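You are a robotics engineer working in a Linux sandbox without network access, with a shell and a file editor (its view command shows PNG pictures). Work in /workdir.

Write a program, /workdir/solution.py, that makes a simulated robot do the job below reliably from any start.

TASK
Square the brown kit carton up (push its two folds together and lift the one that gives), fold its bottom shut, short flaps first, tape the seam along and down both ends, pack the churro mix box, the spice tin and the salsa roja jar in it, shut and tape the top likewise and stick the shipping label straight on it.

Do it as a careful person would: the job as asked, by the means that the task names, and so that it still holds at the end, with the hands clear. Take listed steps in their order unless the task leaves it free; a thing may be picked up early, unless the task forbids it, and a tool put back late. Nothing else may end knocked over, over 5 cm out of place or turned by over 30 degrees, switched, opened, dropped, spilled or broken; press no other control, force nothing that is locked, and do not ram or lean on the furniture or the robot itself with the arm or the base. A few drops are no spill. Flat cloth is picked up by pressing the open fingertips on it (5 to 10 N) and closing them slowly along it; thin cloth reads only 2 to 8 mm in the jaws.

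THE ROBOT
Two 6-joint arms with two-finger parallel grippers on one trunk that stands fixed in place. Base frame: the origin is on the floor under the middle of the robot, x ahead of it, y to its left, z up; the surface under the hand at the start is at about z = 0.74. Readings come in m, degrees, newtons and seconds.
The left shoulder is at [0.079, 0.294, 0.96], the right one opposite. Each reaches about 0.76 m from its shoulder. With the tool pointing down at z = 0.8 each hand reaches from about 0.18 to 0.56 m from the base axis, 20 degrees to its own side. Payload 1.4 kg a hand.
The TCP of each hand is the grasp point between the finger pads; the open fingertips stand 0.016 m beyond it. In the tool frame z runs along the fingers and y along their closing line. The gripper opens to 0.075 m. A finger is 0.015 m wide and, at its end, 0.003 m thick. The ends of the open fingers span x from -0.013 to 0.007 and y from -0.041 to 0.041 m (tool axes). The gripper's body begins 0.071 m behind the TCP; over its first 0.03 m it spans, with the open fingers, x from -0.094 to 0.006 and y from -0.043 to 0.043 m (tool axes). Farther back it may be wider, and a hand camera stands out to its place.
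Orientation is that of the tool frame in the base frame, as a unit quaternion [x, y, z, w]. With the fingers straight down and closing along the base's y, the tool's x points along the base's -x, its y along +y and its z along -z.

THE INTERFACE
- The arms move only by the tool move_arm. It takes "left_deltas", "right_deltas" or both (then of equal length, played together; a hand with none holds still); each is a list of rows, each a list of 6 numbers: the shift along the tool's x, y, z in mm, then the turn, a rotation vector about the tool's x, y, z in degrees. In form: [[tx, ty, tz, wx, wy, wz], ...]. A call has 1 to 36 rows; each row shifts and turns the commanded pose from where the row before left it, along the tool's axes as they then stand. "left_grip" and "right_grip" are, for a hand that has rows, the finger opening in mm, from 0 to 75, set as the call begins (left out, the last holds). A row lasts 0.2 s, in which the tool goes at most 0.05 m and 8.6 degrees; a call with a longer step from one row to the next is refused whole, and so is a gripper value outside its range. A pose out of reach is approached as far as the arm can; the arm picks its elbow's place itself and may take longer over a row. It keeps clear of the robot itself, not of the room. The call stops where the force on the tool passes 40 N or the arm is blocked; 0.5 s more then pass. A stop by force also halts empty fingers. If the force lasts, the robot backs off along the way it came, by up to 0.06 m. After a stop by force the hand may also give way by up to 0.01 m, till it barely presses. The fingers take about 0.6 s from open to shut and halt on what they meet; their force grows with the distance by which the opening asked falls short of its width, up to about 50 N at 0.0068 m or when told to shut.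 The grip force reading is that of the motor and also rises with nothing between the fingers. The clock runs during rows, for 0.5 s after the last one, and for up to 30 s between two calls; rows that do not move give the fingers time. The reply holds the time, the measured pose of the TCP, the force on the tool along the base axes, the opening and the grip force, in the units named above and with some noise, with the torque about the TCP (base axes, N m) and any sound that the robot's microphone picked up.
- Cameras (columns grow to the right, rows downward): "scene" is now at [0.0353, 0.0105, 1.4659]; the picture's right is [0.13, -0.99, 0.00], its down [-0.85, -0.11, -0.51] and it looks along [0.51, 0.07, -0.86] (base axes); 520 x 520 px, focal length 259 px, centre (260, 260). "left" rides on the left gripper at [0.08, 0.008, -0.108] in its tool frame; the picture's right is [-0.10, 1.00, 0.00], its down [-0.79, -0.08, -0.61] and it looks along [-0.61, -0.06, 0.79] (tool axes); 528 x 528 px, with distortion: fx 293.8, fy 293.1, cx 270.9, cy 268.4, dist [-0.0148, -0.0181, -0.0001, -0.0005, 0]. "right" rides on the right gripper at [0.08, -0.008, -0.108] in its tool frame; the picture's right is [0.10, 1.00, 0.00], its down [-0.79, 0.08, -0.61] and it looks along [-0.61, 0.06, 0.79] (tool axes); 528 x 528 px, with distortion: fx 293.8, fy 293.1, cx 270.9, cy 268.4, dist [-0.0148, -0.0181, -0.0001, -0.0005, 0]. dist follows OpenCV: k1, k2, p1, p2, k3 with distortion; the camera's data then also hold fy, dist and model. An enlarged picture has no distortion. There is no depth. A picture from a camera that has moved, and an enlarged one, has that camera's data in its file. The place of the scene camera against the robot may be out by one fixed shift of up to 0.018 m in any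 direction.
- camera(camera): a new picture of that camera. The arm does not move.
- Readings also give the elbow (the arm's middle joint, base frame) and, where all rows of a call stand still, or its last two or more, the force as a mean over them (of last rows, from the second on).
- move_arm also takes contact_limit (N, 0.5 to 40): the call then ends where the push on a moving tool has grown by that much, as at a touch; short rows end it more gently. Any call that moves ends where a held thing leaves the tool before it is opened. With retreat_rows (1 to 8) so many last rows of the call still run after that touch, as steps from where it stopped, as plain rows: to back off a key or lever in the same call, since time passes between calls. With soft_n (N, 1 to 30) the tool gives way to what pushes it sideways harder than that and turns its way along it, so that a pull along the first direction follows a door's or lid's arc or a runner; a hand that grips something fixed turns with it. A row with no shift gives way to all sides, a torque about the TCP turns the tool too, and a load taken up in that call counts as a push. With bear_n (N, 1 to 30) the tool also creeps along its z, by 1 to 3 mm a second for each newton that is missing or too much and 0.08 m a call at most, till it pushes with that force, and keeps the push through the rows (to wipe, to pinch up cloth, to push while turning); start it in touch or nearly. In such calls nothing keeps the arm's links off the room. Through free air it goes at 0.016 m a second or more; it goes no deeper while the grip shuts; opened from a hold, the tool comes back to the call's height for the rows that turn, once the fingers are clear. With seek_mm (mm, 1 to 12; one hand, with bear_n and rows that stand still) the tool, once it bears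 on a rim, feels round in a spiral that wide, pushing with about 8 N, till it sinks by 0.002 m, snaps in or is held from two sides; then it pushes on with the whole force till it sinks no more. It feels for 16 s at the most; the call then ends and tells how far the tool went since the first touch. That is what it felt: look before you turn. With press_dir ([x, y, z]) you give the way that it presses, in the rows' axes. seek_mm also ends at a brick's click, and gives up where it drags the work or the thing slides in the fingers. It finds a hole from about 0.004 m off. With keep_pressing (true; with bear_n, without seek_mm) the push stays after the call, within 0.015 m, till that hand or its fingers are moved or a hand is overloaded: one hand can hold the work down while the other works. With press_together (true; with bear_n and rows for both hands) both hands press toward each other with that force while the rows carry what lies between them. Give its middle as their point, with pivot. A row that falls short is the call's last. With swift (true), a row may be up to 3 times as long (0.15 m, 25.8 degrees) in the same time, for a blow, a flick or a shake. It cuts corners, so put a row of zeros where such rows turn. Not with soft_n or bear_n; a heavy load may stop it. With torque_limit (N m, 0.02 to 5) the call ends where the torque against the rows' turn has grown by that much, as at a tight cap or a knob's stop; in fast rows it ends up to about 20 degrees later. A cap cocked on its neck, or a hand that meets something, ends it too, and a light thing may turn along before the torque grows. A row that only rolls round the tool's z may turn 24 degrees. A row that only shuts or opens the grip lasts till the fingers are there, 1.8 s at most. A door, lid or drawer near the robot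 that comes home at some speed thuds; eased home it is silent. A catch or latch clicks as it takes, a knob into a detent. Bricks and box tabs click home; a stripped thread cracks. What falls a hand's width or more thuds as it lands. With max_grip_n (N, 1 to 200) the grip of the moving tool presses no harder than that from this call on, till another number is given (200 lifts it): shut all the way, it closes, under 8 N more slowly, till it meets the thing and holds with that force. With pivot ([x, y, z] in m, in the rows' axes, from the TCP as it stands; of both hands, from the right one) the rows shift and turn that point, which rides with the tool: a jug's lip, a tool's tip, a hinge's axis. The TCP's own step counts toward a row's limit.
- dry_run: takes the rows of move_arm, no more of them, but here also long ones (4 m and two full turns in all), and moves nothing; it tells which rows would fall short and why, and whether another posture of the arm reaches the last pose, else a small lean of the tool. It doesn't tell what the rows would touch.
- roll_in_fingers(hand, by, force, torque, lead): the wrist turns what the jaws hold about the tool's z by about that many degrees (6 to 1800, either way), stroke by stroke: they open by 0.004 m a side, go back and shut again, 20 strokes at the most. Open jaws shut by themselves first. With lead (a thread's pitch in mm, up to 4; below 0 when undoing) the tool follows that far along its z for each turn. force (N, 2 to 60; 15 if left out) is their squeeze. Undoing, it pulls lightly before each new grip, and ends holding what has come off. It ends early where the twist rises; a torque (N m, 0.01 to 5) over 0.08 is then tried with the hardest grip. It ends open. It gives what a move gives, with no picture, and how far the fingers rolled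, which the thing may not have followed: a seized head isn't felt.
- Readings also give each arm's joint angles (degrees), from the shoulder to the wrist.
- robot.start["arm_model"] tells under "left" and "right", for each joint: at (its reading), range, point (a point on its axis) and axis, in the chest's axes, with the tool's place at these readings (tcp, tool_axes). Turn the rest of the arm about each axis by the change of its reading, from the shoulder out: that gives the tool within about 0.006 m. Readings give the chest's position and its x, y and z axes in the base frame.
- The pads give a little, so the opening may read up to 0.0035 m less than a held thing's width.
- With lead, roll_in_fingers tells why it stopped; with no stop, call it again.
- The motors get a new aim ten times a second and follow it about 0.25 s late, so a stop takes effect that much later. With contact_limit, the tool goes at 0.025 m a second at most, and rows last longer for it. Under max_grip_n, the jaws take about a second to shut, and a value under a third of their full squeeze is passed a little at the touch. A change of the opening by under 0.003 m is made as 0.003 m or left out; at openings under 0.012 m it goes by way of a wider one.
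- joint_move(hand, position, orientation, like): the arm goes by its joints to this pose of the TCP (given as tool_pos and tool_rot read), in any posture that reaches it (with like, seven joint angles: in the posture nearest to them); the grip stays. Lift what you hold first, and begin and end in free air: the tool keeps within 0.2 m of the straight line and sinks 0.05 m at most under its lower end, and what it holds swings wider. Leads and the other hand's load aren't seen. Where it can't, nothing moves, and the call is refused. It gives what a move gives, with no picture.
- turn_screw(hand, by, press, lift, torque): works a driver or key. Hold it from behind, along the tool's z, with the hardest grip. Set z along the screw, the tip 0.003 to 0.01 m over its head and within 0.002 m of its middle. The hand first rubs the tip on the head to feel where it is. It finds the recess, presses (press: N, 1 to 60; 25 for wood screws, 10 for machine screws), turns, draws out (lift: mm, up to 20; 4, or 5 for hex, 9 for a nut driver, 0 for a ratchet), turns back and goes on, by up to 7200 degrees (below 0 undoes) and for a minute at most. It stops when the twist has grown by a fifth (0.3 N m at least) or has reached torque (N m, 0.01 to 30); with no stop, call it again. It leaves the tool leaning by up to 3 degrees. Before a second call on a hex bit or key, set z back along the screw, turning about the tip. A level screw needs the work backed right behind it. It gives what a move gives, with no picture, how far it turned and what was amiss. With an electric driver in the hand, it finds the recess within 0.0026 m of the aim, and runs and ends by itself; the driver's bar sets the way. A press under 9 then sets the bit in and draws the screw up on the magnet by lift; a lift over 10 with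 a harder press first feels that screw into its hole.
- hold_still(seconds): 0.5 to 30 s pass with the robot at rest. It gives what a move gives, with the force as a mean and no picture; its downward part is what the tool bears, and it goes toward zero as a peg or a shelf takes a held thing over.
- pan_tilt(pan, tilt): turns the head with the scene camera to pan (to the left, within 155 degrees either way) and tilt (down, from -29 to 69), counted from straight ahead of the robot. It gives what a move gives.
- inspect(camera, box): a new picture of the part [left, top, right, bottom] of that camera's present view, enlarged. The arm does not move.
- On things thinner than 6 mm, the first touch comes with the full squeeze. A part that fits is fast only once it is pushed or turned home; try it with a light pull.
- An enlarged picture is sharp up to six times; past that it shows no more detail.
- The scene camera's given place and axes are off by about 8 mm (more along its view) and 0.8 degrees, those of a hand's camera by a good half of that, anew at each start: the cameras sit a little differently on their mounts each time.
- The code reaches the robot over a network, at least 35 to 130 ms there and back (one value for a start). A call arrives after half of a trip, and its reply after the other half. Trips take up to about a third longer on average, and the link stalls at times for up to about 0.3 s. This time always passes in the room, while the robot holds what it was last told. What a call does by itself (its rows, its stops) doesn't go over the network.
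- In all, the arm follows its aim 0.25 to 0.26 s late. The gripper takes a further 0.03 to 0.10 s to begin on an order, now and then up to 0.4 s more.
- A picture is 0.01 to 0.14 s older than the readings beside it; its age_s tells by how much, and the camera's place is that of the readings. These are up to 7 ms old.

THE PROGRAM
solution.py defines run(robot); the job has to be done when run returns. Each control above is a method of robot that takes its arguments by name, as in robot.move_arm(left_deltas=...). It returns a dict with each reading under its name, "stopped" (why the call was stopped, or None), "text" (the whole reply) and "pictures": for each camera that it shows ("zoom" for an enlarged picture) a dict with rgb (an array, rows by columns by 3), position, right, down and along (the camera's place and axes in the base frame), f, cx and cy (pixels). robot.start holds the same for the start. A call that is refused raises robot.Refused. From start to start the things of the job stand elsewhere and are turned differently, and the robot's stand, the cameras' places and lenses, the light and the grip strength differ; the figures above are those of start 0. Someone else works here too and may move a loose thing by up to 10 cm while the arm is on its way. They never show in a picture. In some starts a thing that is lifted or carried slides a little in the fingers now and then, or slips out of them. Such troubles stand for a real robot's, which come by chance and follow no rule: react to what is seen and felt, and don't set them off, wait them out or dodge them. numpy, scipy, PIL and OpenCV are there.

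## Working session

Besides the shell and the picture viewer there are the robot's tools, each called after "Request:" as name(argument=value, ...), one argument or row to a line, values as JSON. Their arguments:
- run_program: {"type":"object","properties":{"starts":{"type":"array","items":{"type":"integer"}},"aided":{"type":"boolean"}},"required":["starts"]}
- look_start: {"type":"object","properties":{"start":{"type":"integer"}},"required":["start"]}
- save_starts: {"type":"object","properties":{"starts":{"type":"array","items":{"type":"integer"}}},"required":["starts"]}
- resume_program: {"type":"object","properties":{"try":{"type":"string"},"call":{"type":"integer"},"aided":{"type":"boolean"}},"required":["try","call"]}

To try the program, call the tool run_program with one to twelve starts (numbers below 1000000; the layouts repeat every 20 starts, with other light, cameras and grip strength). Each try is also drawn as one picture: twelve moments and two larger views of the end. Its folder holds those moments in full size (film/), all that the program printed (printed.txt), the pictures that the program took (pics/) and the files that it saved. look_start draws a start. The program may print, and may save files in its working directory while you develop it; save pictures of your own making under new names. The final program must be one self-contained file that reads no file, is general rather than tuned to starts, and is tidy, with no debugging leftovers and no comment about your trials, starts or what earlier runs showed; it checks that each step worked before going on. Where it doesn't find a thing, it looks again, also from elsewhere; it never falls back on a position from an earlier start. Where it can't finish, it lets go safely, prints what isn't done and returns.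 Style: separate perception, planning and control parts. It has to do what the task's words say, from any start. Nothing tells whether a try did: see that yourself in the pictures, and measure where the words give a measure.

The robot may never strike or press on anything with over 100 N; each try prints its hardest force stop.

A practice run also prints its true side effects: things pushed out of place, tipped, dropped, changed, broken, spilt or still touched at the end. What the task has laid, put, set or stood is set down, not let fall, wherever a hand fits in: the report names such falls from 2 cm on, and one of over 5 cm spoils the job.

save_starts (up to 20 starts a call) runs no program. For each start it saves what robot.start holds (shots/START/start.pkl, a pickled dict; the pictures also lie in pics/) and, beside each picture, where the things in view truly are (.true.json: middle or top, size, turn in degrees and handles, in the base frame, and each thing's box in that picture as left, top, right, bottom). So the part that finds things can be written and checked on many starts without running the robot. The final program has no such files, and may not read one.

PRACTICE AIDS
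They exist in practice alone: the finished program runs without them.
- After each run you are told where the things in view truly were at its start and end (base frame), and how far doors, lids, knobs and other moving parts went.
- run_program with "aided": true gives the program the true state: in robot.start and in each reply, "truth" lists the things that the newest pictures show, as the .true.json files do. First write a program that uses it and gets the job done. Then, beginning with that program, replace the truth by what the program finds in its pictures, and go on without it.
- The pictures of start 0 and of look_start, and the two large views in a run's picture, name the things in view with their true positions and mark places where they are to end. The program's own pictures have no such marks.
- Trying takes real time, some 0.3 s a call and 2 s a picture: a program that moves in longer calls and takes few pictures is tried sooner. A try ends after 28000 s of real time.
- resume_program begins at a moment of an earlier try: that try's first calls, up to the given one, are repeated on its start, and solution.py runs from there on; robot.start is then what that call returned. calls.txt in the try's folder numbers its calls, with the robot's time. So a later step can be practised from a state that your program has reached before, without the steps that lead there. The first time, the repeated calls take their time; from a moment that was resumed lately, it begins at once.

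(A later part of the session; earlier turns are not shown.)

```bash
cd /workdir; sed -i 's/SPY\./H.SPY./g' dev/exp60.py; sed -i '1i import harness as H' dev/exp60.py; ./build.sh dev/exp60.py
cat src/70_bench.py
```

```text
# ======================================================================================
# Control: keeping track of the things on the table, and carrying them
# ======================================================================================

SURE, LIKELY = .4, .3  # the least fits at which a thing counts as seen
NEAR, FAR = (.02, .02, 8), (.12, .12, 30)


def planned(plan, score, what):
    if score <= -9:
        raise Failure(f"no way to {what}")
    return plan


class Bench:
    def __init__(self, robot):
        self.room = Room()
        self.rig = Rig(robot, self.room)
        self.table = None
        self.carton = None
        self.poses, self.homes = {}, {}
        self.packed = {}  # poses in the carton
        self.fallen = {}  # the poses at which things have slipped out of the fingers

    def rest(self, *hands):
        goals = {hand: rest_pose(hand) for hand in hands if gap(self.rig.tool(hand), rest_pose(hand))[0] > .04}
        if goals:
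            self.rig.travel(goals)

    def idle_hands(self):
        return [hand for hand in HANDS if self.rig.idle(hand)]

    def overview(self):
        return [self.rig.view("scene", CORNERS * [.3, .24, .04] + [.5, y, TABLE + .04]) for y in (.25, -.17, -.6)]

    def survey(self):
        """Finds all things and calibrates the arms and cameras on them."""
        rig, room = self.rig, self.room
        room.solids["unknown"] = UNKNOWN
        rig.face_table()
        rig.travel({hand: rest_pose(hand) for hand in HANDS}, dict.fromkeys(HANDS, OPEN))
        views = self.overview()
        self.table, (carton, fit) = find_table(views), find_flat_carton(views)
        if fit < .15:
            raise Failure("the flat carton is not to be seen")
        carton = carton.place
        found = {name: find_thing(views, name, whereabouts(name, carton, self.table)) for name in SHAPES}
        looks = [look_poses(hand, apply(planar(*carton, TABLE), [.075 - .11 * SIDE[hand], 0, 0]), room.without(), 5)
                 for hand in HANDS]
        for poses in zip(*looks):
            rig.travel(dict(zip(HANDS, poses)))
            views += [rig.view(hand) for hand in HANDS]
        calibration, carton, places, share = calibrate(views, carton, {n: p for n, (p, q) in found.items() if q > SURE})
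        if share < .6:
            raise Failure("the cameras do not agree on the things' places")
        rig.recalibrate(calibration)
        self.table = find_table(views[:3])
        room.solids[LEAFLET] = leaflet_solids(find_leaflet(views[:3], carton)[0])
        self.note_carton(Carton(carton, corner=FLAT))
        self.poses = {}
        for name, place in places.items():
            self.confirm(name, views, resting(name, *place))
        for name in sorted(set(SHAPES) - set(self.poses)):
            self.find(name, whereabouts(name, carton, self.table), views)
        room.solids["feeder"] = [solid(self.poses[LABEL], FEEDER_SIZE, FEEDER_MIDDLE)]
        del room.solids["unknown"]

    def note(self, name, T):
        self.poses[name], self.room.solids[name] = T, thing_solids(name, T)

    def note_carton(self, carton):
        self.carton, self.room.solids["carton"] = carton, sheets(carton.faces())

    def look_from(self, hand, target):
        rig = self.rig
        rig.travel({hand: look_poses(hand, target, self.room.without(), 1, rig.body(OTHER[hand]))[0]}, {hand: OPEN})
        return rig.view(hand)

    def sight_carton(self, *guesses, hand=None):
        """The best fit of the carton in a new view, near the guesses or else far around them; the first is favoured."""
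        middle = self.carton.T[:3, 3]
        views = [self.look_from(hand, middle) if hand else self.rig.view("scene", middle + CORNERS * [.2, .25, .1])]
        fits = [fit_carton(views, guess, NEAR) for guess in guesses]
        if max(fit for _, fit in fits) < .5:
            fits += [fit_carton(views, guess, FAR) for guess in guesses]
        carton, fit = fits[np.argmax([fit + .04 * (k % len(guesses) == 0) for k, (_, fit) in enumerate(fits)])]
        skews = (-7, 7) if fit < .5 and carton.loose and carton.corner > 70 else ()
        return max([(carton, fit)] + [fit_carton(views, carton.but(corner=carton.corner + skew), NEAR) for skew in skews],
                   key=lambda found: found[1])

    def see_carton(self, *other_guesses):
        """Measures the carton; if need be with the idle hands out of the way, and then with their cameras."""
        found = self.sight_carton(self.carton, *other_guesses)
        for hand in [None] * bool(self.idle_hands()) + self.idle_hands()[::-1]:
            if found[1] < SURE:
                self.rest(*set(self.idle_hands()) - {hand})
                found = max(found, self.sight_carton(self.carton, *other_guesses, hand=hand), key=lambda found: found[1])
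        if found[1] > LIKELY:
            self.note_carton(found[0])
        return found[1] > LIKELY

    def expect_carton(self):
        """Makes sure that the carton has stayed in its place while the hands came to it."""
        carton, fit = self.sight_carton(self.carton)
        if fit > SURE and carton.off(self.carton.place) > .016:
            self.note_carton(carton)
            raise Failure("the carton is not where it was")

    def confirm(self, name, views, T):
        """Whether the views show the thing about at this pose; if so, its true pose is noted."""
        lie = lie_of(name, T)
        place, fit = fit_thing(views, name, place_of(T), (.012, .012, 8), lie)
        if fit > SURE:
            self.note(name, resting(name, *place) @ lie)
        return fit > SURE

    def find(self, name, where=None, views=()):
        """Looks for a thing with the scene camera, then with the idle hands from above."""
        where = where or on_table(self.table)
        others = [apply(T, ROLL * (other == GUN)) for other, T in self.poses.items()
                  if other != name and other in self.room.solids]

        def allowed(x, y):
            return np.all([where(x, y)] + [np.hypot(x - p[0], y - p[1]) > .035 for p in others], 0)

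        if not views:
            self.rest(*self.idle_hands())
        views, lies = list(views) or self.overview(), [FLAT_LIE]
        hands = sorted(self.idle_hands(), reverse=name == GUN)
        lookouts = [(hand, (self.table[0] + depth, SIDE[hand] * y))
                    for hand in hands for depth, y in ((.15, .15), (.25, .05), (.15, .35 if hand == LEFT else .5))]
        if name in self.fallen:
            lies += fallen_lies(name) + [pose((self.carton.lid[2, 3] + BOARD - TABLE) * Z)] * int(self.carton.long.min() > 80)
            lookouts = [(hand, self.fallen[name][:2, 3]) for hand in hands[:1]] + lookouts
        for hand, target in [(None, None)] + lookouts:
            if hand:
                self.rest(*set(self.idle_hands()) - {hand})
                views.append(self.look_from(hand, np.array([*target, TABLE])))
            place, fit, lie = max(((*find_thing(some, name, allowed, lie), lie) for some in (views, views[-1:]) for lie in lies),
                                  key=lambda found: found[1])
            if fit > SURE:
                return self.note(name, resting(name, *place) @ lie)
        raise Failure(f"the {name} is not to be seen")

    def take(self, hand, name, grasp):
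        """Picks a thing up; false, after a new look for it, if it is not where it was or is missed."""
        rig, believed = self.rig, self.poses[name]
        rig.travel({hand: backed(believed @ grasp, APPROACH)}, {hand: OPEN})
        if not self.confirm(name, [rig.view(hand)], believed):
            self.find(name)
            self.note(name, min(self.poses[name] @ symmetries(name), key=lambda T: gap(T, believed)[1]))
            if (np.array(gap(self.poses[name], believed)) > [.015, 16 if name == JAR else 10]).any():
                return False
            rig.travel({hand: backed(self.poses[name] @ grasp, APPROACH)}, {hand: OPEN})
        at = self.poses[name] @ grasp
        rig.stroke({hand: [backed(at, .045), at]}, wait=.2)
        if gap(rig.tool(hand), at)[0] < .012:
            rig.grip({hand: 0}, max_grip_n=SQUEEZES[name])
            if abs(rig.widths[hand] - gripped_width(name, grasp[:3, 1])) < .006:
                del self.room.solids[name]
                self.homes.setdefault(name, self.poses[name])
                rig.loads[hand] = Load(name, inv(rig.tool(hand)) @ self.poses[name], WEIGHTS[name], ROLL * (name == GUN))
                rig.stroke({hand: [shifted(at, (.05 if name == GUN else .02) * Z)]})
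                return True
        rig.grip({hand: OPEN}, max_grip_n=200)
        rig.stroke({hand: [backed(at, APPROACH)]})
        self.find(name)
        return False

    def put(self, hand, goal):
        """Sets what the hand holds down at the goal and backs away."""
        rig, load = self.rig, self.rig.loads[hand]
        at = goal @ inv(load.T)
        rig.travel({hand: shifted(at, (.04 if load.name == GUN else .02) * Z)})
        rig.stroke({hand: [shifted(at, -.002 * Z)]}, speed=.08)
        if not rig.holds(hand):
            raise Failure(f"the {load.name} has slipped out of the fingers")
        rig.loads[hand] = None
        rig.stroke({hand: [at]})
        rig.grip({hand: OPEN}, max_grip_n=200)
        self.note(load.name, resting(load.name, *place_of(rig.tool(hand) @ load.T)))
        rig.stroke({hand: [backed(at, APPROACH)]}, speed=.2)
        if not self.confirm(load.name, [rig.view(hand)], self.poses[load.name]):
            self.find(load.name)

    def carry(self, name, choose, hands=HANDS):
        """Carries a thing to the best of the goals; choose() gives these and their costs."""
        for _ in range(3):
            hand, grasp, goal = plan_transfer(name, self.poses[name], *choose(), self.room.without(name), hands)
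            self.rest(*set(self.idle_hands()) - {hand})
            if self.take(hand, name, grasp):
                return self.put(hand, goal)
        raise Failure(f"the {name} could not be picked up")

    def lay_flat(self, name):
        """Rolls a fallen thing back, a quarter turn at a time: it is let go where it tips the rest of the way."""
        def choose():
            quarters = quarters_rolled(self.poses[name])
            places = free_places(name, self.poses[name][:2, 3], self.table, self.room.without(name, "table"), Swept(cartons=[self.carton]))
            rolls = (-105, -112) if abs(quarters) == 2 else (28 * quarters, 38 * quarters)
            goals = [places @ pose(rise * Z) @ tipped(name, roll) for rise in (0, .013) for roll in rolls]
            return np.concatenate(goals), np.concatenate([effort(places, self.poses[name]) + .15 * k for k in range(4)])

        for _ in range(4):
            if (np.array(gap(lie_of(name, self.poses[name]), FLAT_LIE)) < [.005, 5]).all():
                return
            self.carry(name, choose)
        raise Failure(f"the {name} does not lie as it should")

    def retrieve(self, name):
        """Sees to a thing that has slipped out of the fingers."""
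        if name not in self.room.solids:
            T = inv(self.carton.ground) @ self.fallen[name]
            if name in GOODS and self.carton.stance == ON_BOTTOM and (np.abs(T[:2, 3]) < [END - .02, FLANK - .02]).all():
                self.packed[name] = resting_in(name, T)
                return
            self.find(name)
        self.lay_flat(name)

    def back_off(self):
        """Draws the hands back from whatever they touch, each the way that gains it most room."""
        rig, solids = self.rig, self.room.without()
        for hand in HANDS:
            if rig.loads[hand] and not rig.holds(hand):
                self.fallen[rig.loads[hand].name] = rig.tool(hand) @ rig.loads[hand].T
                rig.loads[hand] = None
            if not rig.loads[hand] and rig.openings[hand] < rig.widths[hand] - .0015:
                rig.grip({hand: min(rig.widths[hand] + .015, OPEN)}, max_grip_n=200)
        rig.relax()
        for hand in 4 * sorted(HANDS, key=lambda hand: bool(rig.loads[hand])):
            T = rig.tool(hand)
            ways = unit([Z, -T[:3, 2], Z - T[:3, 2], Z - T[:3, 2] + SIDE[hand] * Y - X, Z + SIDE[hand] * Y, Z + X])
            q, margin = inverse(hand, np.array([T] + [shifted(T, .04 * way) for way in ways]))
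            body = arm_balls(hand, q, rig.balls(hand))
            rooms = np.minimum([clearance(*body, solids), apart(body, rig.body(OTHER[hand])) - .01], .04)
            gains = np.where(margin > 0, rooms.min(0) + rooms.sum(0), -1)
            if rooms[:, 0].min() < .025 and gains[1:].max() > -1:
                rig.stroke({hand: [shifted(T, .04 * ways[gains[1:].argmax()])]}, speed=.08, heedless=True)

    def let_go(self):
        """Frees the hands, sets down what they hold and takes them to their rests."""
        self.back_off()
        self.rest(*self.idle_hands())
        for hand in HANDS:
            load = self.rig.loads[hand]
            if load and load.name != LABEL:
                self.put(hand, self.poses[load.name])
        self.rest(*HANDS)
```

Request:
run_program(
  starts=[31,2,4,7,17],
  aided=true,
)

```text
start 31: the program ran to its end; ended at 95 s after 45 calls; force stops 0; side effects: tk gun is still touched; picture: runs/061_start31/film.png
truly, at the start (base frame, m): churro mix box middle [0.493, 0.223, 0.759], turned -29.0 degrees; brown kit carton inside top [0.474, -0.186, 0.818], turned -106.0 degrees; spice tin middle [0.515, 0.047, 0.756], turned -58.0 degrees; salsa roja jar middle [0.389, -0.048, 0.76], turned -86.0 degrees; shipping label middle [0.648, 0.03, 0.815], turned -74.0 degrees; brown kit carton front bottom flap middle [0.432, -0.174, 0.742], turned to 0.0 degrees (shut 90.0, open 0.0); brown kit carton back bottom flap middle [0.391, -0.318, 0.751], turned to 0.0 degrees (shut 90.0, open 0.0); brown kit carton left bottom flap middle [0.445, -0.141, 0.748], turned to 0.0 degrees (shut 90.0, open 0.0); brown kit carton back wall middle [0.477, -0.342, 0.751], turned to 178.0 degrees (shut 90.0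, open 0.0); brown kit carton left wall middle [0.527, -0.164, 0.748], turned to 2.0 degrees (shut 90.0, open 0.0); brown kit carton front top flap middle [0.603, -0.221, 0.742], turned to 0.0 degrees (shut 90.0, open 0.0); brown kit carton back top flap middle [0.563, -0.366, 0.751], turned to 0.0 degrees (shut 90.0, open 0.0); brown kit carton left top flap middle [0.608, -0.186, 0.748], turned to 0.0 degrees (shut 90.0, open 0.0); label feeder middle [0.673, 0.038, 0.777], turned -74.0 degrees
truly, at the end (base frame, m): brown kit carton middle [0.517, -0.198, 0.742], turned -106.0 degrees; churro mix box middle [0.493, 0.223, 0.759], turned -29.0 degrees; brown kit carton inside top [0.474, -0.186, 0.818], turned -106.0 degrees; spice tin middle [0.515, 0.047, 0.756], turned -58.0 degrees; salsa roja jar middle [0.389, -0.048, 0.76], turned -86.0 degrees; shipping label middle [0.648, 0.03, 0.815], turned -74.0 degrees; red tape gun middle [0.47, -0.321, 1.085], turned 99.0 degrees; brown kit carton back wall middle [0.477, -0.342, 0.751], turned to 178.0 degrees (shut 90.0, open 0.0); brown kit carton back bottom flap middle [0.391, -0.318, 0.751], turned to 0.0 degrees (shut 90.0, open 0.0); folded teal t-shirt middle [0.526, 0.588, 0.791], turned -90.0 degrees; brown kit carton back top flap middle [0.563, -0.366, 0.751], turned to 0.0 degrees (shut 90.0, open 0.0); folded teal t-shirt middle [0.528, 0.595, 0.771], turned -89.0 degrees; brown kit carton left wall middle [0.527, -0.164, 0.748], turned to 2.0 degrees (shut 90.0, open 0.0); folded teal t-shirt middle [0.516, 0.589, 0.75], turned -91.0 degrees; brown kit carton front bottom flap middle [0.432, -0.174, 0.742], turned to 0.0 degrees (shut 90.0, open 0.0); brown kit carton front top flap middle [0.603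, -0.221, 0.742], turned to 0.0 degrees (shut 90.0, open 0.0)
truly, parts that move: brown kit carton front bottom flap turns from 90 (shut) to 0 (open) degrees: 0 at the start, 0 to 0 on the way, 0 at the end; brown kit carton back bottom flap turns from 90 (shut) to 0 (open) degrees: 0 at the start, 0 to 0 on the way, 0 at the end; brown kit carton left bottom flap turns from 90 (shut) to 0 (open) degrees: 0 at the start, 0 to 0 on the way, 0 at the end; brown kit carton back wall turns from 90 (shut) to 0 (open) degrees: 178 at the start, 178 to 178 on the way, 178 at the end; brown kit carton left wall turns from 90 (shut) to 0 (open) degrees: 2 at the start, 2 to 2 on the way, 2 at the end; brown kit carton front top flap turns from 90 (shut) to 0 (open) degrees: 0 at the start, 0 to 0 on the way, 0 at the end; brown kit carton back top flap turns from 90 (shut) to 0 (open) degrees: 0 at the start, 0 to 0 on the way, 0 at the end; brown kit carton left top flap turns from 90 (shut) to 0 (open) degrees: 0 at the start, 0 to 0 on the way, 0 at the end

start 2: the program ran to its end; ended at 65 s after 40 calls; force stops 0; side effects: none; picture: runs/061_start2/film.png
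truly, at the start (base frame, m): brown kit carton middle [0.5, -0.18, 0.742], turned -90.0 degrees; churro mix box middle [0.492, 0.045, 0.759], turned -94.0 degrees; brown kit carton inside top [0.455, -0.18, 0.818], turned -90.0 degrees; spice tin middle [0.384, 0.017, 0.756], turned -20.0 degrees; salsa roja jar middle [0.474, 0.177, 0.76], turned 121.0 degrees; shipping label middle [0.615, 0.075, 0.815], turned -90.0 degrees; brown kit carton left bottom flap middle [0.415, -0.145, 0.748], turned to 0.0 degrees (shut 90.0, open 0.0); brown kit carton front bottom flap middle [0.411, -0.18, 0.742], turned to 0.0 degrees (shut 90.0, open 0.0); brown kit carton left wall middle [0.5, -0.145, 0.748], turned to 2.0 degrees (shut 90.0, open 0.0); brown kit carton back bottom flap middle [0.411, -0.33, 0.751], turned to 0.0 degrees (shut 90.0, open 0.0); brown kit carton back wall middle [0.5, -0.33, 0.751], turned to 178.0 degrees (shut 90.0, open 0.0); brown kit carton left top flap middle [0.585, -0.145, 0.748], turned to 0.0 degrees (shut 90.0, open 0.0); brown kit carton front top flap middle [0.589, -0.18, 0.742], turned to 0.0 degrees (shut 90.0, open 0.0); folded teal t-shirt middle [0.526, 0.638, 0.791], turned -90.0 degrees; folded teal t-shirt middle [0.528, 0.645, 0.771], turned -89.0 degrees; folded teal t-shirt middle [0.516, 0.639, 0.75], turned -91.0 degrees
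truly, at the end (base frame, m): brown kit carton middle [0.5, -0.18, 0.742], turned -90.0 degrees; churro mix box middle [0.492, 0.045, 0.759], turned -94.0 degrees; brown kit carton inside top [0.455, -0.18, 0.818], turned -90.0 degrees; spice tin middle [0.384, 0.017, 0.756], turned -20.0 degrees; salsa roja jar middle [0.474, 0.177, 0.76], turned 121.0 degrees; shipping label middle [0.615, 0.075, 0.815], turned -90.0 degrees; brown kit carton right bottom flap middle [0.415, -0.365, 0.744], turned to -0.0 degrees (shut 90.0, open 0.0); folded teal t-shirt middle [0.526, 0.638, 0.791], turned -90.0 degrees; brown kit carton back bottom flap middle [0.411, -0.33, 0.751], turned to 0.0 degrees (shut 90.0, open 0.0); folded teal t-shirt middle [0.528, 0.645, 0.771], turned -89.0 degrees; folded teal t-shirt middle [0.516, 0.639, 0.75], turned -91.0 degrees; red tape gun middle [0.541, -0.601, 0.769], turned -68.0 degrees; brown kit carton back wall middle [0.5, -0.33, 0.751], turned to 178.0 degrees (shut 90.0, open 0.0)
truly, parts that move: brown kit carton left bottom flap turns from 90 (shut) to 0 (open) degrees: 0 at the start, 0 to 0 on the way, 0 at the end; brown kit carton front bottom flap turns from 90 (shut) to 0 (open) degrees: 0 at the start, 0 to 0 on the way, 0 at the end; brown kit carton left wall turns from 90 (shut) to 0 (open) degrees: 2 at the start, 2 to 2 on the way, 2 at the end; brown kit carton back bottom flap turns from 90 (shut) to 0 (open) degrees: 0 at the start, 0 to 0 on the way, 0 at the end; brown kit carton back wall turns from 90 (shut) to 0 (open) degrees: 178 at the start, 178 to 178 on the way, 178 at the end; brown kit carton left top flap turns from 90 (shut) to 0 (open) degrees: 0 at the start, 0 to 0 on the way, 0 at the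 end; brown kit carton front top flap turns from 90 (shut) to 0 (open) degrees: 0 at the start, 0 to 0 on the way, 0 at the end; brown kit carton back top flap turns from 90 (shut) to 0 (open) degrees: 0 at the start, 0 to 0 on the way, 0 at the end

start 4: the program ran to its end; ended at 69 s after 43 calls; force stops 0; side effects: none; picture: runs/061_start4/film.png
truly, at the start (base frame, m): brown kit carton middle [0.335, -0.075, 0.742], turned -74.0 degrees; churro mix box middle [0.459, 0.3, 0.759], turned 69.0 degrees; brown kit carton inside top [0.292, -0.087, 0.818], turned -74.0 degrees; spice tin middle [0.391, 0.173, 0.756], turned -23.0 degrees; salsa roja jar middle [0.324, 0.335, 0.76], turned -56.0 degrees; shipping label middle [0.581, 0.188, 0.815], turned -97.0 degrees; brown kit carton left bottom flap middle [0.244, -0.064, 0.748], turned to 0.0 degrees (shut 90.0, open 0.0); brown kit carton left wall middle [0.325, -0.041, 0.748], turned to 2.0 degrees (shut 90.0, open 0.0); brown kit carton front bottom flap middle [0.249, -0.099, 0.742], turned to 0.0 degrees (shut 90.0, open 0.0); brown kit carton left top flap middle [0.407, -0.018, 0.748], turned to 0.0 degrees (shut 90.0, open 0.0); brown kit carton front top flap middle [0.42, -0.051, 0.742], turned to 0.0 degrees (shut 90.0, open 0.0); brown kit carton back bottom flap middle [0.29, -0.244, 0.751], turned to 0.0 degrees (shut 90.0, open 0.0); brown kit carton back wall middle [0.376, -0.219, 0.751], turned to 178.0 degrees (shut 90.0, open 0.0); folded teal t-shirt middle [0.426, 0.788, 0.791], turned -90.0 degrees; brown kit carton back top flap middle [0.461, -0.195, 0.751], turned to 0.0 degrees (shut 90.0, open 0.0); folded teal t-shirt middle [0.428, 0.795, 0.771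], turned -89.0 degrees
truly, at the end (base frame, m): brown kit carton middle [0.335, -0.075, 0.742], turned -74.0 degrees; churro mix box middle [0.459, 0.3, 0.759], turned 69.0 degrees; brown kit carton inside top [0.292, -0.087, 0.818], turned -74.0 degrees; spice tin middle [0.391, 0.173, 0.756], turned -23.0 degrees; salsa roja jar middle [0.324, 0.335, 0.76], turned -56.0 degrees; shipping label middle [0.581, 0.188, 0.815], turned -97.0 degrees; red tape gun middle [0.473, -0.529, 0.769], turned 22.0 degrees; brown kit carton right bottom flap middle [0.304, -0.276, 0.744], turned to -0.0 degrees (shut 90.0, open 0.0); brown kit carton back bottom flap middle [0.29, -0.244, 0.751], turned to 0.0 degrees (shut 90.0, open 0.0); brown kit carton right wall middle [0.385, -0.253, 0.744], turned to 2.0 degrees (shut 90.0, open 0.0); brown kit carton back wall middle [0.376, -0.219, 0.751], turned to 178.0 degrees (shut 90.0, open 0.0)
truly, parts that move: brown kit carton left bottom flap turns from 90 (shut) to 0 (open) degrees: 0 at the start, 0 to 0 on the way, 0 at the end; brown kit carton left wall turns from 90 (shut) to 0 (open) degrees: 2 at the start, 2 to 2 on the way, 2 at the end; brown kit carton front bottom flap turns from 90 (shut) to 0 (open) degrees: 0 at the start, 0 to 0 on the way, 0 at the end; brown kit carton left top flap turns from 90 (shut) to 0 (open) degrees: 0 at the start, 0 to 0 on the way, 0 at the end; brown kit carton front top flap turns from 90 (shut) to 0 (open) degrees: 0 at the start, 0 to 0 on the way, 0 at the end; brown kit carton back bottom flap turns from 90 (shut) to 0 (open) degrees: 0 at the start, 0 to 0 on the way, 0 at the end; brown kit carton back wall turns from 90 (shut) to 0 (open) degrees: 178 at the start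, 178 to 178 on the way, 178 at the end; brown kit carton back top flap turns from 90 (shut) to 0 (open) degrees: 0 at the start, 0 to 0 on the way, 0 at the end

start 7: the program ran to its end; ended at 57 s after 33 calls; force stops 0; side effects: none; picture: runs/061_start7/film.png
truly, at the start (base frame, m): brown kit carton middle [0.433, -0.083, 0.742], turned -72.0 degrees; churro mix box middle [0.374, 0.121, 0.759], turned -42.0 degrees; brown kit carton inside top [0.391, -0.097, 0.818], turned -72.0 degrees; spice tin middle [0.496, 0.271, 0.756], turned 59.0 degrees; salsa roja jar middle [0.507, 0.117, 0.76], turned -73.0 degrees; shipping label middle [0.626, 0.145, 0.815], turned -116.0 degrees; brown kit carton front bottom flap middle [0.349, -0.111, 0.742], turned to 0.0 degrees (shut 90.0, open 0.0); brown kit carton back bottom flap middle [0.395, -0.253, 0.751], turned to 0.0 degrees (shut 90.0, open 0.0); brown kit carton left bottom flap middle [0.342, -0.076, 0.748], turned to 0.0 degrees (shut 90.0, open 0.0); brown kit carton back wall middle [0.48, -0.226, 0.751], turned to 178.0 degrees (shut 90.0, open 0.0); brown kit carton left wall middle [0.423, -0.05, 0.748], turned to 2.0 degrees (shut 90.0, open 0.0); brown kit carton front top flap middle [0.518, -0.056, 0.742], turned to 0.0 degrees (shut 90.0, open 0.0); brown kit carton left top flap middle [0.503, -0.024, 0.748], turned to 0.0 degrees (shut 90.0, open 0.0); brown kit carton back top flap middle [0.564, -0.198, 0.751], turned to 0.0 degrees (shut 90.0, open 0.0); red tape gun middle [0.49, -0.447, 0.769], turned 20.0 degrees; label feeder middle [0.649, 0.134, 0.777], turned -116.0 degrees
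truly, at the end (base frame, m): brown kit carton middle [0.433, -0.083, 0.742], turned -72.0 degrees; churro mix box middle [0.374, 0.121, 0.759], turned -42.0 degrees; brown kit carton inside top [0.391, -0.097, 0.818], turned -72.0 degrees; spice tin middle [0.496, 0.271, 0.756], turned 59.0 degrees; salsa roja jar middle [0.507, 0.117, 0.76], turned -73.0 degrees; shipping label middle [0.626, 0.145, 0.815], turned -116.0 degrees; red tape gun middle [0.503, -0.513, 0.769], turned -38.0 degrees; folded teal t-shirt middle [0.476, 0.738, 0.791], turned -90.0 degrees; brown kit carton right bottom flap middle [0.41, -0.285, 0.744], turned to -0.0 degrees (shut 90.0, open 0.0); folded teal t-shirt middle [0.478, 0.745, 0.771], turned -89.0 degrees; brown kit carton back bottom flap middle [0.395, -0.253, 0.751], turned to 0.0 degrees (shut 90.0, open 0.0); folded teal t-shirt middle [0.466, 0.739, 0.75], turned -91.0 degrees
truly, parts that move: brown kit carton front bottom flap turns from 90 (shut) to 0 (open) degrees: 0 at the start, 0 to 0 on the way, 0 at the end; brown kit carton back bottom flap turns from 90 (shut) to 0 (open) degrees: 0 at the start, 0 to 0 on the way, 0 at the end; brown kit carton left bottom flap turns from 90 (shut) to 0 (open) degrees: 0 at the start, 0 to 0 on the way, 0 at the end; brown kit carton back wall turns from 90 (shut) to 0 (open) degrees: 178 at the start, 178 to 178 on the way, 178 at the end; brown kit carton left wall turns from 90 (shut) to 0 (open) degrees: 2 at the start, 2 to 2 on the way, 2 at the end; brown kit carton front top flap turns from 90 (shut) to 0 (open) degrees: 0 at the start, 0 to 0 on the way, 0 at the end; brown kit carton left top flap turns from 90 (shut) to 0 (open) degrees: 0 at the start, 0 to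 0 on the way, 0 at the end; brown kit carton back top flap turns from 90 (shut) to 0 (open) degrees: 0 at the start, 0 to 0 on the way, 0 at the end

start 17: the program ran to its end; ended at 135 s after 89 calls; force stops 0; side effects: tk salsa on the floor; tk salsa was dropped, not set down; picture: runs/061_start17/film.png
truly, at the start (base frame, m): brown kit carton middle [0.5, -0.03, 0.742], turned -90.0 degrees; churro mix box middle [0.505, 0.356, 0.759], turned 114.0 degrees; brown kit carton inside top [0.455, -0.03, 0.818], turned -90.0 degrees; spice tin middle [0.481, 0.23, 0.756], turned 21.0 degrees; salsa roja jar middle [0.365, 0.351, 0.76], turned 12.0 degrees; shipping label middle [0.615, 0.225, 0.815], turned -90.0 degrees; brown kit carton front bottom flap middle [0.411, -0.03, 0.742], turned to 0.0 degrees (shut 90.0, open 0.0); brown kit carton left bottom flap middle [0.415, 0.005, 0.748], turned to 0.0 degrees (shut 90.0, open 0.0); brown kit carton back bottom flap middle [0.411, -0.18, 0.751], turned to 0.0 degrees (shut 90.0, open 0.0); brown kit carton right bottom flap middle [0.415, -0.215, 0.744], turned to -0.0 degrees (shut 90.0, open 0.0); brown kit carton left wall middle [0.5, 0.005, 0.748], turned to 2.0 degrees (shut 90.0, open 0.0); brown kit carton back wall middle [0.5, -0.18, 0.751], turned to 178.0 degrees (shut 90.0, open 0.0); label feeder middle [0.641, 0.225, 0.777], turned -90.0 degrees; brown kit carton left top flap middle [0.585, 0.005, 0.748], turned to 0.0 degrees (shut 90.0, open 0.0); brown kit carton front top flap middle [0.589, -0.03, 0.742], turned to 0.0 degrees (shut 90.0, open 0.0); brown kit carton back top flap middle [0.589, -0.18, 0.751], turned to 0.0 degrees (shut 90.0, open 0.0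)
truly, at the end (base frame, m): churro mix box middle [0.511, 0.411, 0.759], turned 104.0 degrees; brown kit carton inside top [0.455, -0.03, 0.818], turned -90.0 degrees; spice tin middle [0.477, 0.176, 0.756], turned -4.0 degrees; shipping label middle [0.615, 0.225, 0.815], turned -90.0 degrees; red tape gun middle [0.529, -0.441, 0.769], turned 10.0 degrees
truly, parts that move: brown kit carton front bottom flap turns from 90 (shut) to 0 (open) degrees: 0 at the start, 0 to 0 on the way, 0 at the end; brown kit carton left bottom flap turns from 90 (shut) to 0 (open) degrees: 0 at the start, 0 to 0 on the way, 0 at the end; brown kit carton back bottom flap turns from 90 (shut) to 0 (open) degrees: 0 at the start, 0 to 0 on the way, 0 at the end; brown kit carton right bottom flap turns from 90 (shut) to 0 (open) degrees: -0 at the start, -0 to -0 on the way, -0 at the end; brown kit carton left wall turns from 90 (shut) to 0 (open) degrees: 2 at the start, 2 to 2 on the way, 2 at the end; brown kit carton back wall turns from 90 (shut) to 0 (open) degrees: 178 at the start, 178 to 178 on the way, 178 at the end; brown kit carton left top flap turns from 90 (shut) to 0 (open) degrees: 0 at the start, 0 to 0 on the way, 0 at the end; brown kit carton front top flap turns from 90 (shut) to 0 (open) degrees: 0 at the start, 0 to 0 on the way, 0 at the end
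```

```bash
cd /workdir; tail -32 runs/061_start31/log.txt | cut -c1-200; for s in 2 4 7 17; do echo == $s; sed -n '/DONE 0/,$p' runs/061_start$s/log.txt | cut -c1-220; done
```

```text
[21 22s]  confirm spice True [509 37 -59] [-6 -10 -1]
[21 22s]  confirm salsa True [381 -56 -97] [-8 -8 -0]
[21 22s]  confirm tape  True [441 -600 3] [-21 -6 0]
[21 22s]  confirm label True [638 19 -75] [-10 -11 -1]
[21 22s] DONE 0 finding the things
[24 58s]  confirm tape  True [445 -598 3] [-17 -4 -0]
[33 68s]  confirm tape  True [378 -678 29] [-17 -4 -2]
[35 72s]  confirm tape  True [367 -684 29] [-28 -10 -2]
  !stopped move_arm stopped in row 21 (right hand): the arm was blocked; the commanded pose is now the measured one
[39]  text: stops so far: 1
[39 82s] FAIL _run_module_as_main/_run_code/blocking/travel stopped in row 21 (right hand): the arm was blocked; the commanded pose is now the measured one
[41 82s] travel stopped in row 21 (right hand): the arm was blocked; the commanded pose is now the measured one
  !stopped move_arm stopped in row 4 (right hand): the arm was blocked; the commanded pose is now the measured one
[42]  text: stops so far: 2
[42 84s] plain up 4 2.2s stopped in row 4 (righ [6 -0 -51] [-0 0 -3]
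  !stopped move_arm stopped in row 10 (right hand): the arm was blocked; the commanded pose is now the measured one
[43 87s] plain up+still 10 3.1s stopped in row 10 (rig [7 -0 -50] [-0 0 -3]
  !stopped move_arm stopped in row 28 (right hand): the arm was blocked; the commanded pose is now the measured one
[44 94s] plain slow 28 6.7s stopped in row 28 (rig [5 -0 -47] [1 -0 -3]
  !stopped move_arm stopped in row 4 (right hand): the arm was blocked; the commanded pose is now the measured one
Traceback (most recent call last):
  File "/workdir/lib/harness.py", line 25, in call
    with open('stops.txt','a') as g: print(s.n,name,{a:np.round(b,1).tolist() for a,b in k.items()},'\n',rep['text'],file=g)
                                                       ~~~~~~~~^^^^^
numpy._core._exceptions._UFuncOutputCastingError: Cannot cast ufunc 'multiply' output from dtype('float64') to dtype('bool') with casting rule 'same_kind'
[45 95s] end
== 2
[21 20s] DONE 0 finding the things
  !stopped move_arm stopped in row 1 (right hand): the held thing left the tool; the commanded pose is now the measured one
[28 48s] FAIL tip/carry/put/travel stopped in row 1 (right hand): the held thing left the tool; the commanded pose is now the measured one
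[28 48s] gave up stopped in row 1 (right hand): the held thing left the tool; the commanded pose is now the measured one
  !stopped move_arm stopped in row 3 (right hand): the held thing left the tool; the commanded pose is now the measured one
[38 63s] FAIL tip/carry/put/stroke stopped in row 3 (right hand): the held thing left the tool; the commanded pose is now the measured one
[38 63s] gave up stopped in row 3 (right hand): the held thing left the tool; the commanded pose is now the measured one
[40 65s] end
== 4
[21 22s] DONE 0 finding the things
[41 66s] found tape gun {'centre': [0.473, -0.529, 0.769], 'size': [0.307, 0.125, 0.058], 'yaw': 22.0, 'tilt': 0, 'foot_top_z': [0.74, 0.798], 'handles': [[0.393, -0.58, 0.769]]} 0
[41 66s] tipped tape gun (-62, -70) [[0.473, -0.529, 0.769], 22.0, 0]
[41 66s] FAIL tried/tip/carry/plan_transfer no way to carry the tape gun
[41 66s] gave up no way to carry the tape gun
[43 69s] end
== 7
[19 20s] DONE 0 finding the things
[31 54s] tipped tape gun (62, 70) [[0.503, -0.513, 0.769], -38.0, 0]
[31 54s] FAIL tried/tip/carry/plan_transfer no way to carry the tape gun
[31 54s] gave up no way to carry the tape gun
[33 57s] end
== 17
[21 22s] DONE 0 finding the things
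[41 66s] found churro mix box {'centre': [0.544, 0.38, 0.766], 'size': [0.105, 0.052, 0.038], 'yaw': 122.0, 'tilt': 90, 'foot_top_z': [0.74, 0.792]} 1
[41 66s] tipped churro mix box (68, -68, 75, -75) [[0.544, 0.38, 0.766], 122.0, 90]
[63 103s] tipped spice tin (68, -68, 75, -75) [[0.477, 0.176, 0.756], -4.0, 0]
[73 115s] found salsa roja jar {'centre': [0.451, 0.311, 0.76], 'size': [0.054, 0.054, 0.041], 'yaw': 7.0, 'tilt': 0, 'foot_top_z': [0.74, 0.781]} 0
[83]  text: heard: thud
[88 134s] FAIL carry/put/find/look_poses the left hand finds no place to look from
[88 134s] gave up the left hand finds no place to look from
[89 135s] end
```

```bash
cd /workdir; cat src/20_things.py src/52_handling.py
```

```text
# ======================================================================================
# The things of the job
# ======================================================================================

TABLE = .74

# Carton frame: origin in the middle, x along the seam, y toward the top flaps, z toward the back wall.
LENGTH, BREADTH, BOARD, FLAP = .22, .15, .0037, .075
LONG_HINGE, SHORT_HINGE = .0507, .047
END = LENGTH / 2 + BOARD
FLANK = BREADTH / 2 + BOARD
LID = LONG_HINGE + BOARD
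WALLS = "front", "right", "back", "left"


def carton_panels(corner=90., folds=None):
    """Outer faces (n, 4, 3) of the four walls, then the flaps; folds maps (end, wall) to a flap's angle."""
    slant = BREADTH / 2 * np.array([cos(corner), 0, sin(corner)])
    posts = [-LENGTH / 2 * X - slant, LENGTH / 2 * X - slant, LENGTH / 2 * X + slant, -LENGTH / 2 * X + slant]
    walls, flaps = [], []
    for k, wall in enumerate(WALLS):
        along = unit(posts[(k + 1) % 4] - posts[k])
        out = np.cross(Y, along)
        a, b = posts[k], posts[(k + 1) % 4]
        hinge = (SHORT_HINGE if k % 2 else LONG_HINGE) * Y
        walls.append(np.array([a - hinge, b - hinge, b + hinge, a + hinge]) + BOARD * out)
        a, b = a + .0035 * along, b - .0035 * along
        for end in (-1, 1):
            angle = (folds or {}).get((end, wall), 0)
            reach = FLAP * (end * Y * cos(angle) - out * sin(angle))
            face = BOARD * (out * cos(angle) + end * Y * sin(angle))
            flaps.append(np.array([a, b, b + reach, a + reach]) + end * hinge + face)
    return np.array(walls + flaps)


FLAT = 2.  # the corner angle of the carton as it is delivered
LYING, ON_FLAPS, ON_BOTTOM = "lying", "on its open flaps", "on its shut bottom"
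SHORT, LONG = ("left", "right"), ("front", "back")


class Carton:
    """The carton on the table. Lying, its place is that of its front wall; standing, end 1 is whichever is up.

    short and long are the angles of the flaps at end 1, base is that of all flaps at the other end.
    """

    def __init__(self, place, stance=LYING, corner=90., short=0., long=0., base=0.):
        self.place, self.stance, self.corner = np.array(place, float), stance, corner
        self.short, self.long = np.broadcast_to(short, 2), np.broadcast_to(long, 2)
        self.base = 90. if stance == ON_BOTTOM else base
        self.loose = self.base < 45 and self.long.min() < 45
        self.ground = planar(*place, TABLE)  # x along the seam, to the robot's right
        if stance == LYING:
            self.T = self.ground @ pose(BOARD * Z + BREADTH / 2 * np.array([cos(corner), 0, sin(corner)]))
        else:
            self.T = self.ground @ pose((LID if stance == ON_BOTTOM else LONG_HINGE + FLAP) * Z, rot(X, 90))
        self.lid = planar(*place, self.T[2, 3] + LONG_HINGE)

    def but(self, **changes):
        state = {name: getattr(self, name) for name in ("place", "stance", "corner", "short", "long", "base")}
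        return Carton(**{**state, **changes})

    def faces(self):
        folds = {(1, wall): angle for wall, angle in zip(SHORT + LONG, (*self.short, *self.long))}
        folds.update({(-1, wall): self.base for wall in WALLS})
        return apply(self.T, carton_panels(self.corner, folds))

    def off(self, place):
        """How far it is from a place; a degree counts as two millimetres."""
        return np.linalg.norm((self.place - place) * [1, 1, .002])


def block(size, middle=(0, 0, 0)):
    """The faces of a box."""
    faces = [(0, 1, 3, 2), (4, 5, 7, 6), (0, 1, 5, 4), (2, 3, 7, 6), (0, 2, 6, 4), (1, 3, 7, 5)]
    return (CORNERS * size / 2 + middle)[np.array(faces)]


def drum(radius, height, middle=(0, 0, 0), sides=16):
    """An upright cylinder made of rectangles."""
    rim = np.array([radius * heading(360 * k / sides) for k in range(sides)]) + middle
    a, b, up = rim, np.roll(rim, -1, 0), height / 2 * Z
    lid = np.stack([a, b, np.roll(a, sides // 2, 0), np.roll(b, sides // 2, 0)], 1)[:sides // 2] + up
    return np.concatenate([np.stack([a - up, b - up, b + up, a + up], 1), lid])


BOX, TIN, JAR, GUN, LABEL, LEAFLET = "churro mix box", "spice tin", "salsa roja jar", "tape gun", "label", "leaflet"
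GOODS = {BOX: np.array([.105, .052, .038]), TIN: np.array([.08, .05, .032]), JAR: np.array([.054, .054, .041])}

# Gun frame: origin in the middle of the handle, x toward the roller, y toward the roll's side.
ROLLER, ROLLER_RADIUS = np.array([.235, -.035, 0]), .012
HANDLE, ROLL = np.array([.12, .022, .034]), np.array([.132, .026, 0])
HUB, HUB_RADIUS = ROLL + .025 * Z, .036  # the red disc in the roll

# Label frame: y along the long side; the end at -y overhangs the feeder.
LABEL_SIZE = np.array([.076, .114, 0])
FEEDER_SIZE, FEEDER_MIDDLE = np.array([.12, .118, .075]), np.array([0, .026, -.0375])

LEAFLET_SIZE, LEAFLET_LEAN = (.42, .3), 15

# What each thing looks like (faces in its own frame), and the height of that frame when it rests.
SHAPES = {
    BOX: (block(GOODS[BOX] - .0015), TABLE + .019),
    TIN: (block(GOODS[TIN] - [.002, .002, .005]), TABLE + .016),
    JAR: (drum(.0265, .037, .001 * Z), TABLE + .0205),
    GUN: (np.concatenate([block(np.array([.128, .021, .03]), .007 * X), drum(HUB_RADIUS, 0, HUB)[16:]]), TABLE + .029),
    LABEL: (block(LABEL_SIZE)[4:5], TABLE + .075),
}


def resting(name, x, y, yaw):
    return planar(x, y, yaw, SHAPES[name][1])


def place_of(T):
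    return np.array([T[0, 3], T[1, 3], azimuth(T[:3, 0])])


def gripped_width(name, closing=Y):
    return (HANDLE if name == GUN else GOODS[name])[np.abs(closing).argmax()] - .001


def symmetries(name):
    return np.array([planar(0, 0, yaw, 0) for yaw in range(0, 360, {JAR: 30, GUN: 360}.get(name, 180))])


# A lie is a thing's pose counted from its resting pose at the same place.
HULLS = {GUN: np.concatenate([block(HANDLE), drum(.055, .058, ROLL), block([.024, .024, .05], ROLLER)]).reshape(-1, 3),
         **{name: CORNERS * size / 2 for name, size in GOODS.items()}}
FLAT_LIE = np.eye(4)


def tipped(name, roll, pitch=0.):
    """The lie of a thing on the table that is rolled about its x, and pitched."""
    R = rot(Y, -pitch) @ rot(X, roll)
    return pose((TABLE - SHAPES[name][1] - (HULLS[name] @ R[2]).min()) * Z, R)


def fallen_lies(name):
    return [tipped(name, *angles) for angles in ([(180, 0), (-90, 21), (90, 7)] if name == GUN else [(90, 0)])]


def lie_of(name, T):
    return inv(resting(name, *place_of(T))) @ T


def quarters_rolled(T):
    return round(np.degrees(np.arctan2(T[2, 1], T[2, 2])) / 90)


# ======================================================================================
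# Planning: looking, picking and placing
# ======================================================================================

EYE, SIGHT = np.array([.08, 0, -.108]), unit([-.27, 0, 1])  # the hand camera and its freest line of sight
APPROACH = .07
FROM_HANDLE = np.array([-.02, 0, 0])  # a fallen gun is taken this much farther from its side plate
WEIGHTS = {BOX: 1.4, TIN: .7, JAR: 1.4, GUN: 4.5, LABEL: 0}
SQUEEZES = {BOX: 12, TIN: 12, JAR: 15, GUN: 200}


def look_poses(hand, target, solids, count, other=None):
    """Poses on the hand's own side, clear of the other arm, from which it sees the target, with the wrist set most differently."""
    random = np.random.default_rng(0)
    sights = unit(random.normal(0, .5, (1200, 3)) * [1, 1, 0] - Z)
    poses = np.array([placed(frame(sight, heading(random.uniform(0, 360))) @ frame(SIGHT, X).T, EYE,
                             target - random.uniform(.32, .45) * sight) for sight in sights])
    poses = poses[SIDE[hand] * (poses[:, 1, 3] - target[1]) > 0]
    poses = poses[merit(hand, poses[:, None], hand_balls(OPEN), solids, .04) > .9]
    if other and len(poses):
        poses = poses[apart(arm_balls(hand, inverse(hand, poses)[0], hand_balls(OPEN)), other) > .05]
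    if len(poses) < count:
        raise Failure(f"the {hand} hand finds no place to look from")
    wrists = inverse(hand, poses)[0][:, 3:] * [1, 1, .6]
    chosen = [np.linalg.norm(wrists - wrists.mean(0), axis=1).argmin()]
    while len(chosen) < count:
        chosen.append(np.linalg.norm(wrists[:, None] - wrists[chosen], axis=-1).min(1).argmax())
    return poses[sorted(chosen, key=lambda k: wrists[k, 2])]


def gun_grasp(side, lean, roll=0):
    """A grasp on the gun's handle; side 1 has the hand's camera toward the roller."""
    return pose([.04, 0, -.004], rot(X, roll) @ rot(Y, -lean) @ frame(-Z, side * X))


def grasps(name):
    """Tool poses on a thing, in its frame, and how much each is disliked."""
    if name == GUN:
        choices = [(gun_grasp(side, lean, roll), abs(lean) / 150 + abs(roll) / 25)
                   for side in (-1, 1) for lean in range(-20, 61, 10) for roll in (0, -8, 8, -16, 16)]
    else:
        height = .023 - GOODS[name][2] / 2
        choices = [(pose(height * Z, frame(-Z, heading(yaw)) @ rot(X, roll) @ rot(Y, lean)), abs(lean) / 150 + abs(roll) / 25)
                   for yaw in range(0, 360, 20 if name == JAR else 180) for roll in ((0,) if name == JAR else (-10, 0, 10))
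                   for lean in (-45, -30, -15, 0, 12, 24)]
    return np.array([grasp for grasp, _ in choices]), np.array([dislike for _, dislike in choices])


def handling(hand, poses, grips, solids):
    """The merit (poses, grips) of taking or leaving a thing at each pose with each grasp."""
    at = (poses[:, None] @ grips).reshape(-1, 4, 4)
    strokes = np.stack([at, at @ pose(-APPROACH * Z), pose(.04 * Z) @ at], 1)
    return merit(hand, strokes, hand_balls(OPEN), solids, .012).reshape(len(poses), len(grips))


def effort(goals, start, turning=1 / 300):
    """A cost for carrying a thing from its start to each goal."""
    turns = wrap(np.degrees(np.arctan2(goals[:, 1, 0], goals[:, 0, 0])) - azimuth(start[:3, 0]))
    return 2 * np.linalg.norm(goals[:, :3, 3] - start[:3, 3], axis=1) + turning * np.abs(turns)


def plan_transfer(name, start, goals, costs, solids, hands=HANDS):
    """The best hand, grasp and goal for carrying a thing from start to one of the goals."""
    grips, dislikes = grasps(name)
    quarters = quarters_rolled(start)
    grips = pose(FROM_HANDLE * (name == GUN and quarters != 0), rot(X, -90 * quarters)) @ grips
    picks = {hand: handling(hand, start[None], grips, solids)[0] for hand in hands}
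    order, best, plan = np.argsort(costs)[:500], -np.inf, None
    for first, hand in itertools.product(range(0, len(order), 25), hands):
        some = order[first:first + 25]
        usable = np.flatnonzero((picks[hand] > 0) & (picks[hand] - dislikes - costs[some[0]] > best))
        if len(usable):
            merits = np.minimum(handling(hand, goals[some], grips[usable], solids), picks[hand][usable])
            scores = np.where(merits > 0, merits - dislikes[usable] - costs[some, None], -np.inf)
            goal, grip = np.unravel_index(scores.argmax(), scores.shape)
            if scores.max() > best:
                best, plan = scores.max(), (hand, grips[usable[grip]], goals[some[goal]])
    if plan is None:
        raise Failure(f"no way to carry the {name}")
    return plan


def balls_at(name, poses):
    balls = thing_balls(name, np.eye(4))
    return balls[:, :3] @ np.swapaxes(poses[..., :3, :3], -1, -2) + poses[..., None, :3, 3], balls[:, 3]


def free_places(name, near, table, solids, swept, reach=.4):
    """Poses on the table at which a thing is clear of the obstacles and of all that will pass."""
    front, left, right = table
    step, yaws = {GUN: (.04, range(0, 360, 15)), JAR: (.015, [0])}.get(name, (.02, range(0, 360, 30)))
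    poses = np.array([resting(name, x, y, yaw) for x in np.arange(front + .04, .68, step) for y in np.arange(left - .04, right, -step)
                      if np.hypot(x - near[0], y - near[1]) < reach for yaw in yaws])
    middles, radii = balls_at(name, poses)
    keep = ((middles[..., :2] - radii[:, None] > [front + .01, right + .01]) & (middles[..., 1:2] + radii[:, None] < left - .01)).all((1, 2))
    keep[keep] = swept.distance(middles[keep], radii) > .012
    keep[keep] = clearance(middles[keep], radii, solids) > .015
    return poses[keep]


class Swept:
    """What will pass over the table: the arms on their strokes (hand, poses, opening), and the carton."""

    def __init__(self, strokes=(), cartons=()):
        self.strokes, self.cartons = list(strokes), list(cartons)

    def __add__(self, other):
        return Swept(self.strokes + other.strokes, self.cartons + other.cartons)

    @staticmethod
    def cells(points):
        return np.round((points[..., :2] - GRID[0, 0, :2]) / GRID_STEP).astype(int)

    def arms(self, wider=0.):
        return [arm_balls(hand, inverse(hand, np.array(poses))[0], hand_balls(width + wider)) for hand, poses, width in self.strokes]

    def distance(self, middles, radii):
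        """How far a thing of these balls (..., n, 3) lies from all that passes lower than its top."""
        top, free = (middles[..., 2] + radii).max(initial=TABLE) + .01, np.ones(GRID.shape[:2], np.uint8)
        for passing, sizes in self.arms(.03):
            sections = sizes ** 2 - np.maximum(passing[..., 2] - top, 0) ** 2
            for (i, j), section in zip(self.cells(passing[sections > 0]), sections[sections > 0]):
                cv2.circle(free, (int(j), int(i)), int(np.sqrt(section) / GRID_STEP + .5), 0, -1)
        for carton in self.cartons:
            cv2.fillConvexPoly(free, cv2.convexHull(self.cells(carton.faces().reshape(-1, 3))[:, ::-1].astype(np.int32)), 0)
        cells = np.clip(self.cells(middles), 0, np.array(free.shape) - 1)
        return (cv2.distanceTransform(free, cv2.DIST_L2, 5)[cells[..., 0], cells[..., 1]] * GRID_STEP - radii).min(-1)

    def room(self, name, poses):
        """The distance of a thing at each of these poses (..., 4, 4)."""
        return self.distance(*balls_at(name, poses))

    def hits(self, name, T):
        return (Swept(cartons=self.cartons).room(name, T) < .004
                or any(clearance(*balls, thing_solids(name, T)).min() < .003 for balls in self.arms()))
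```

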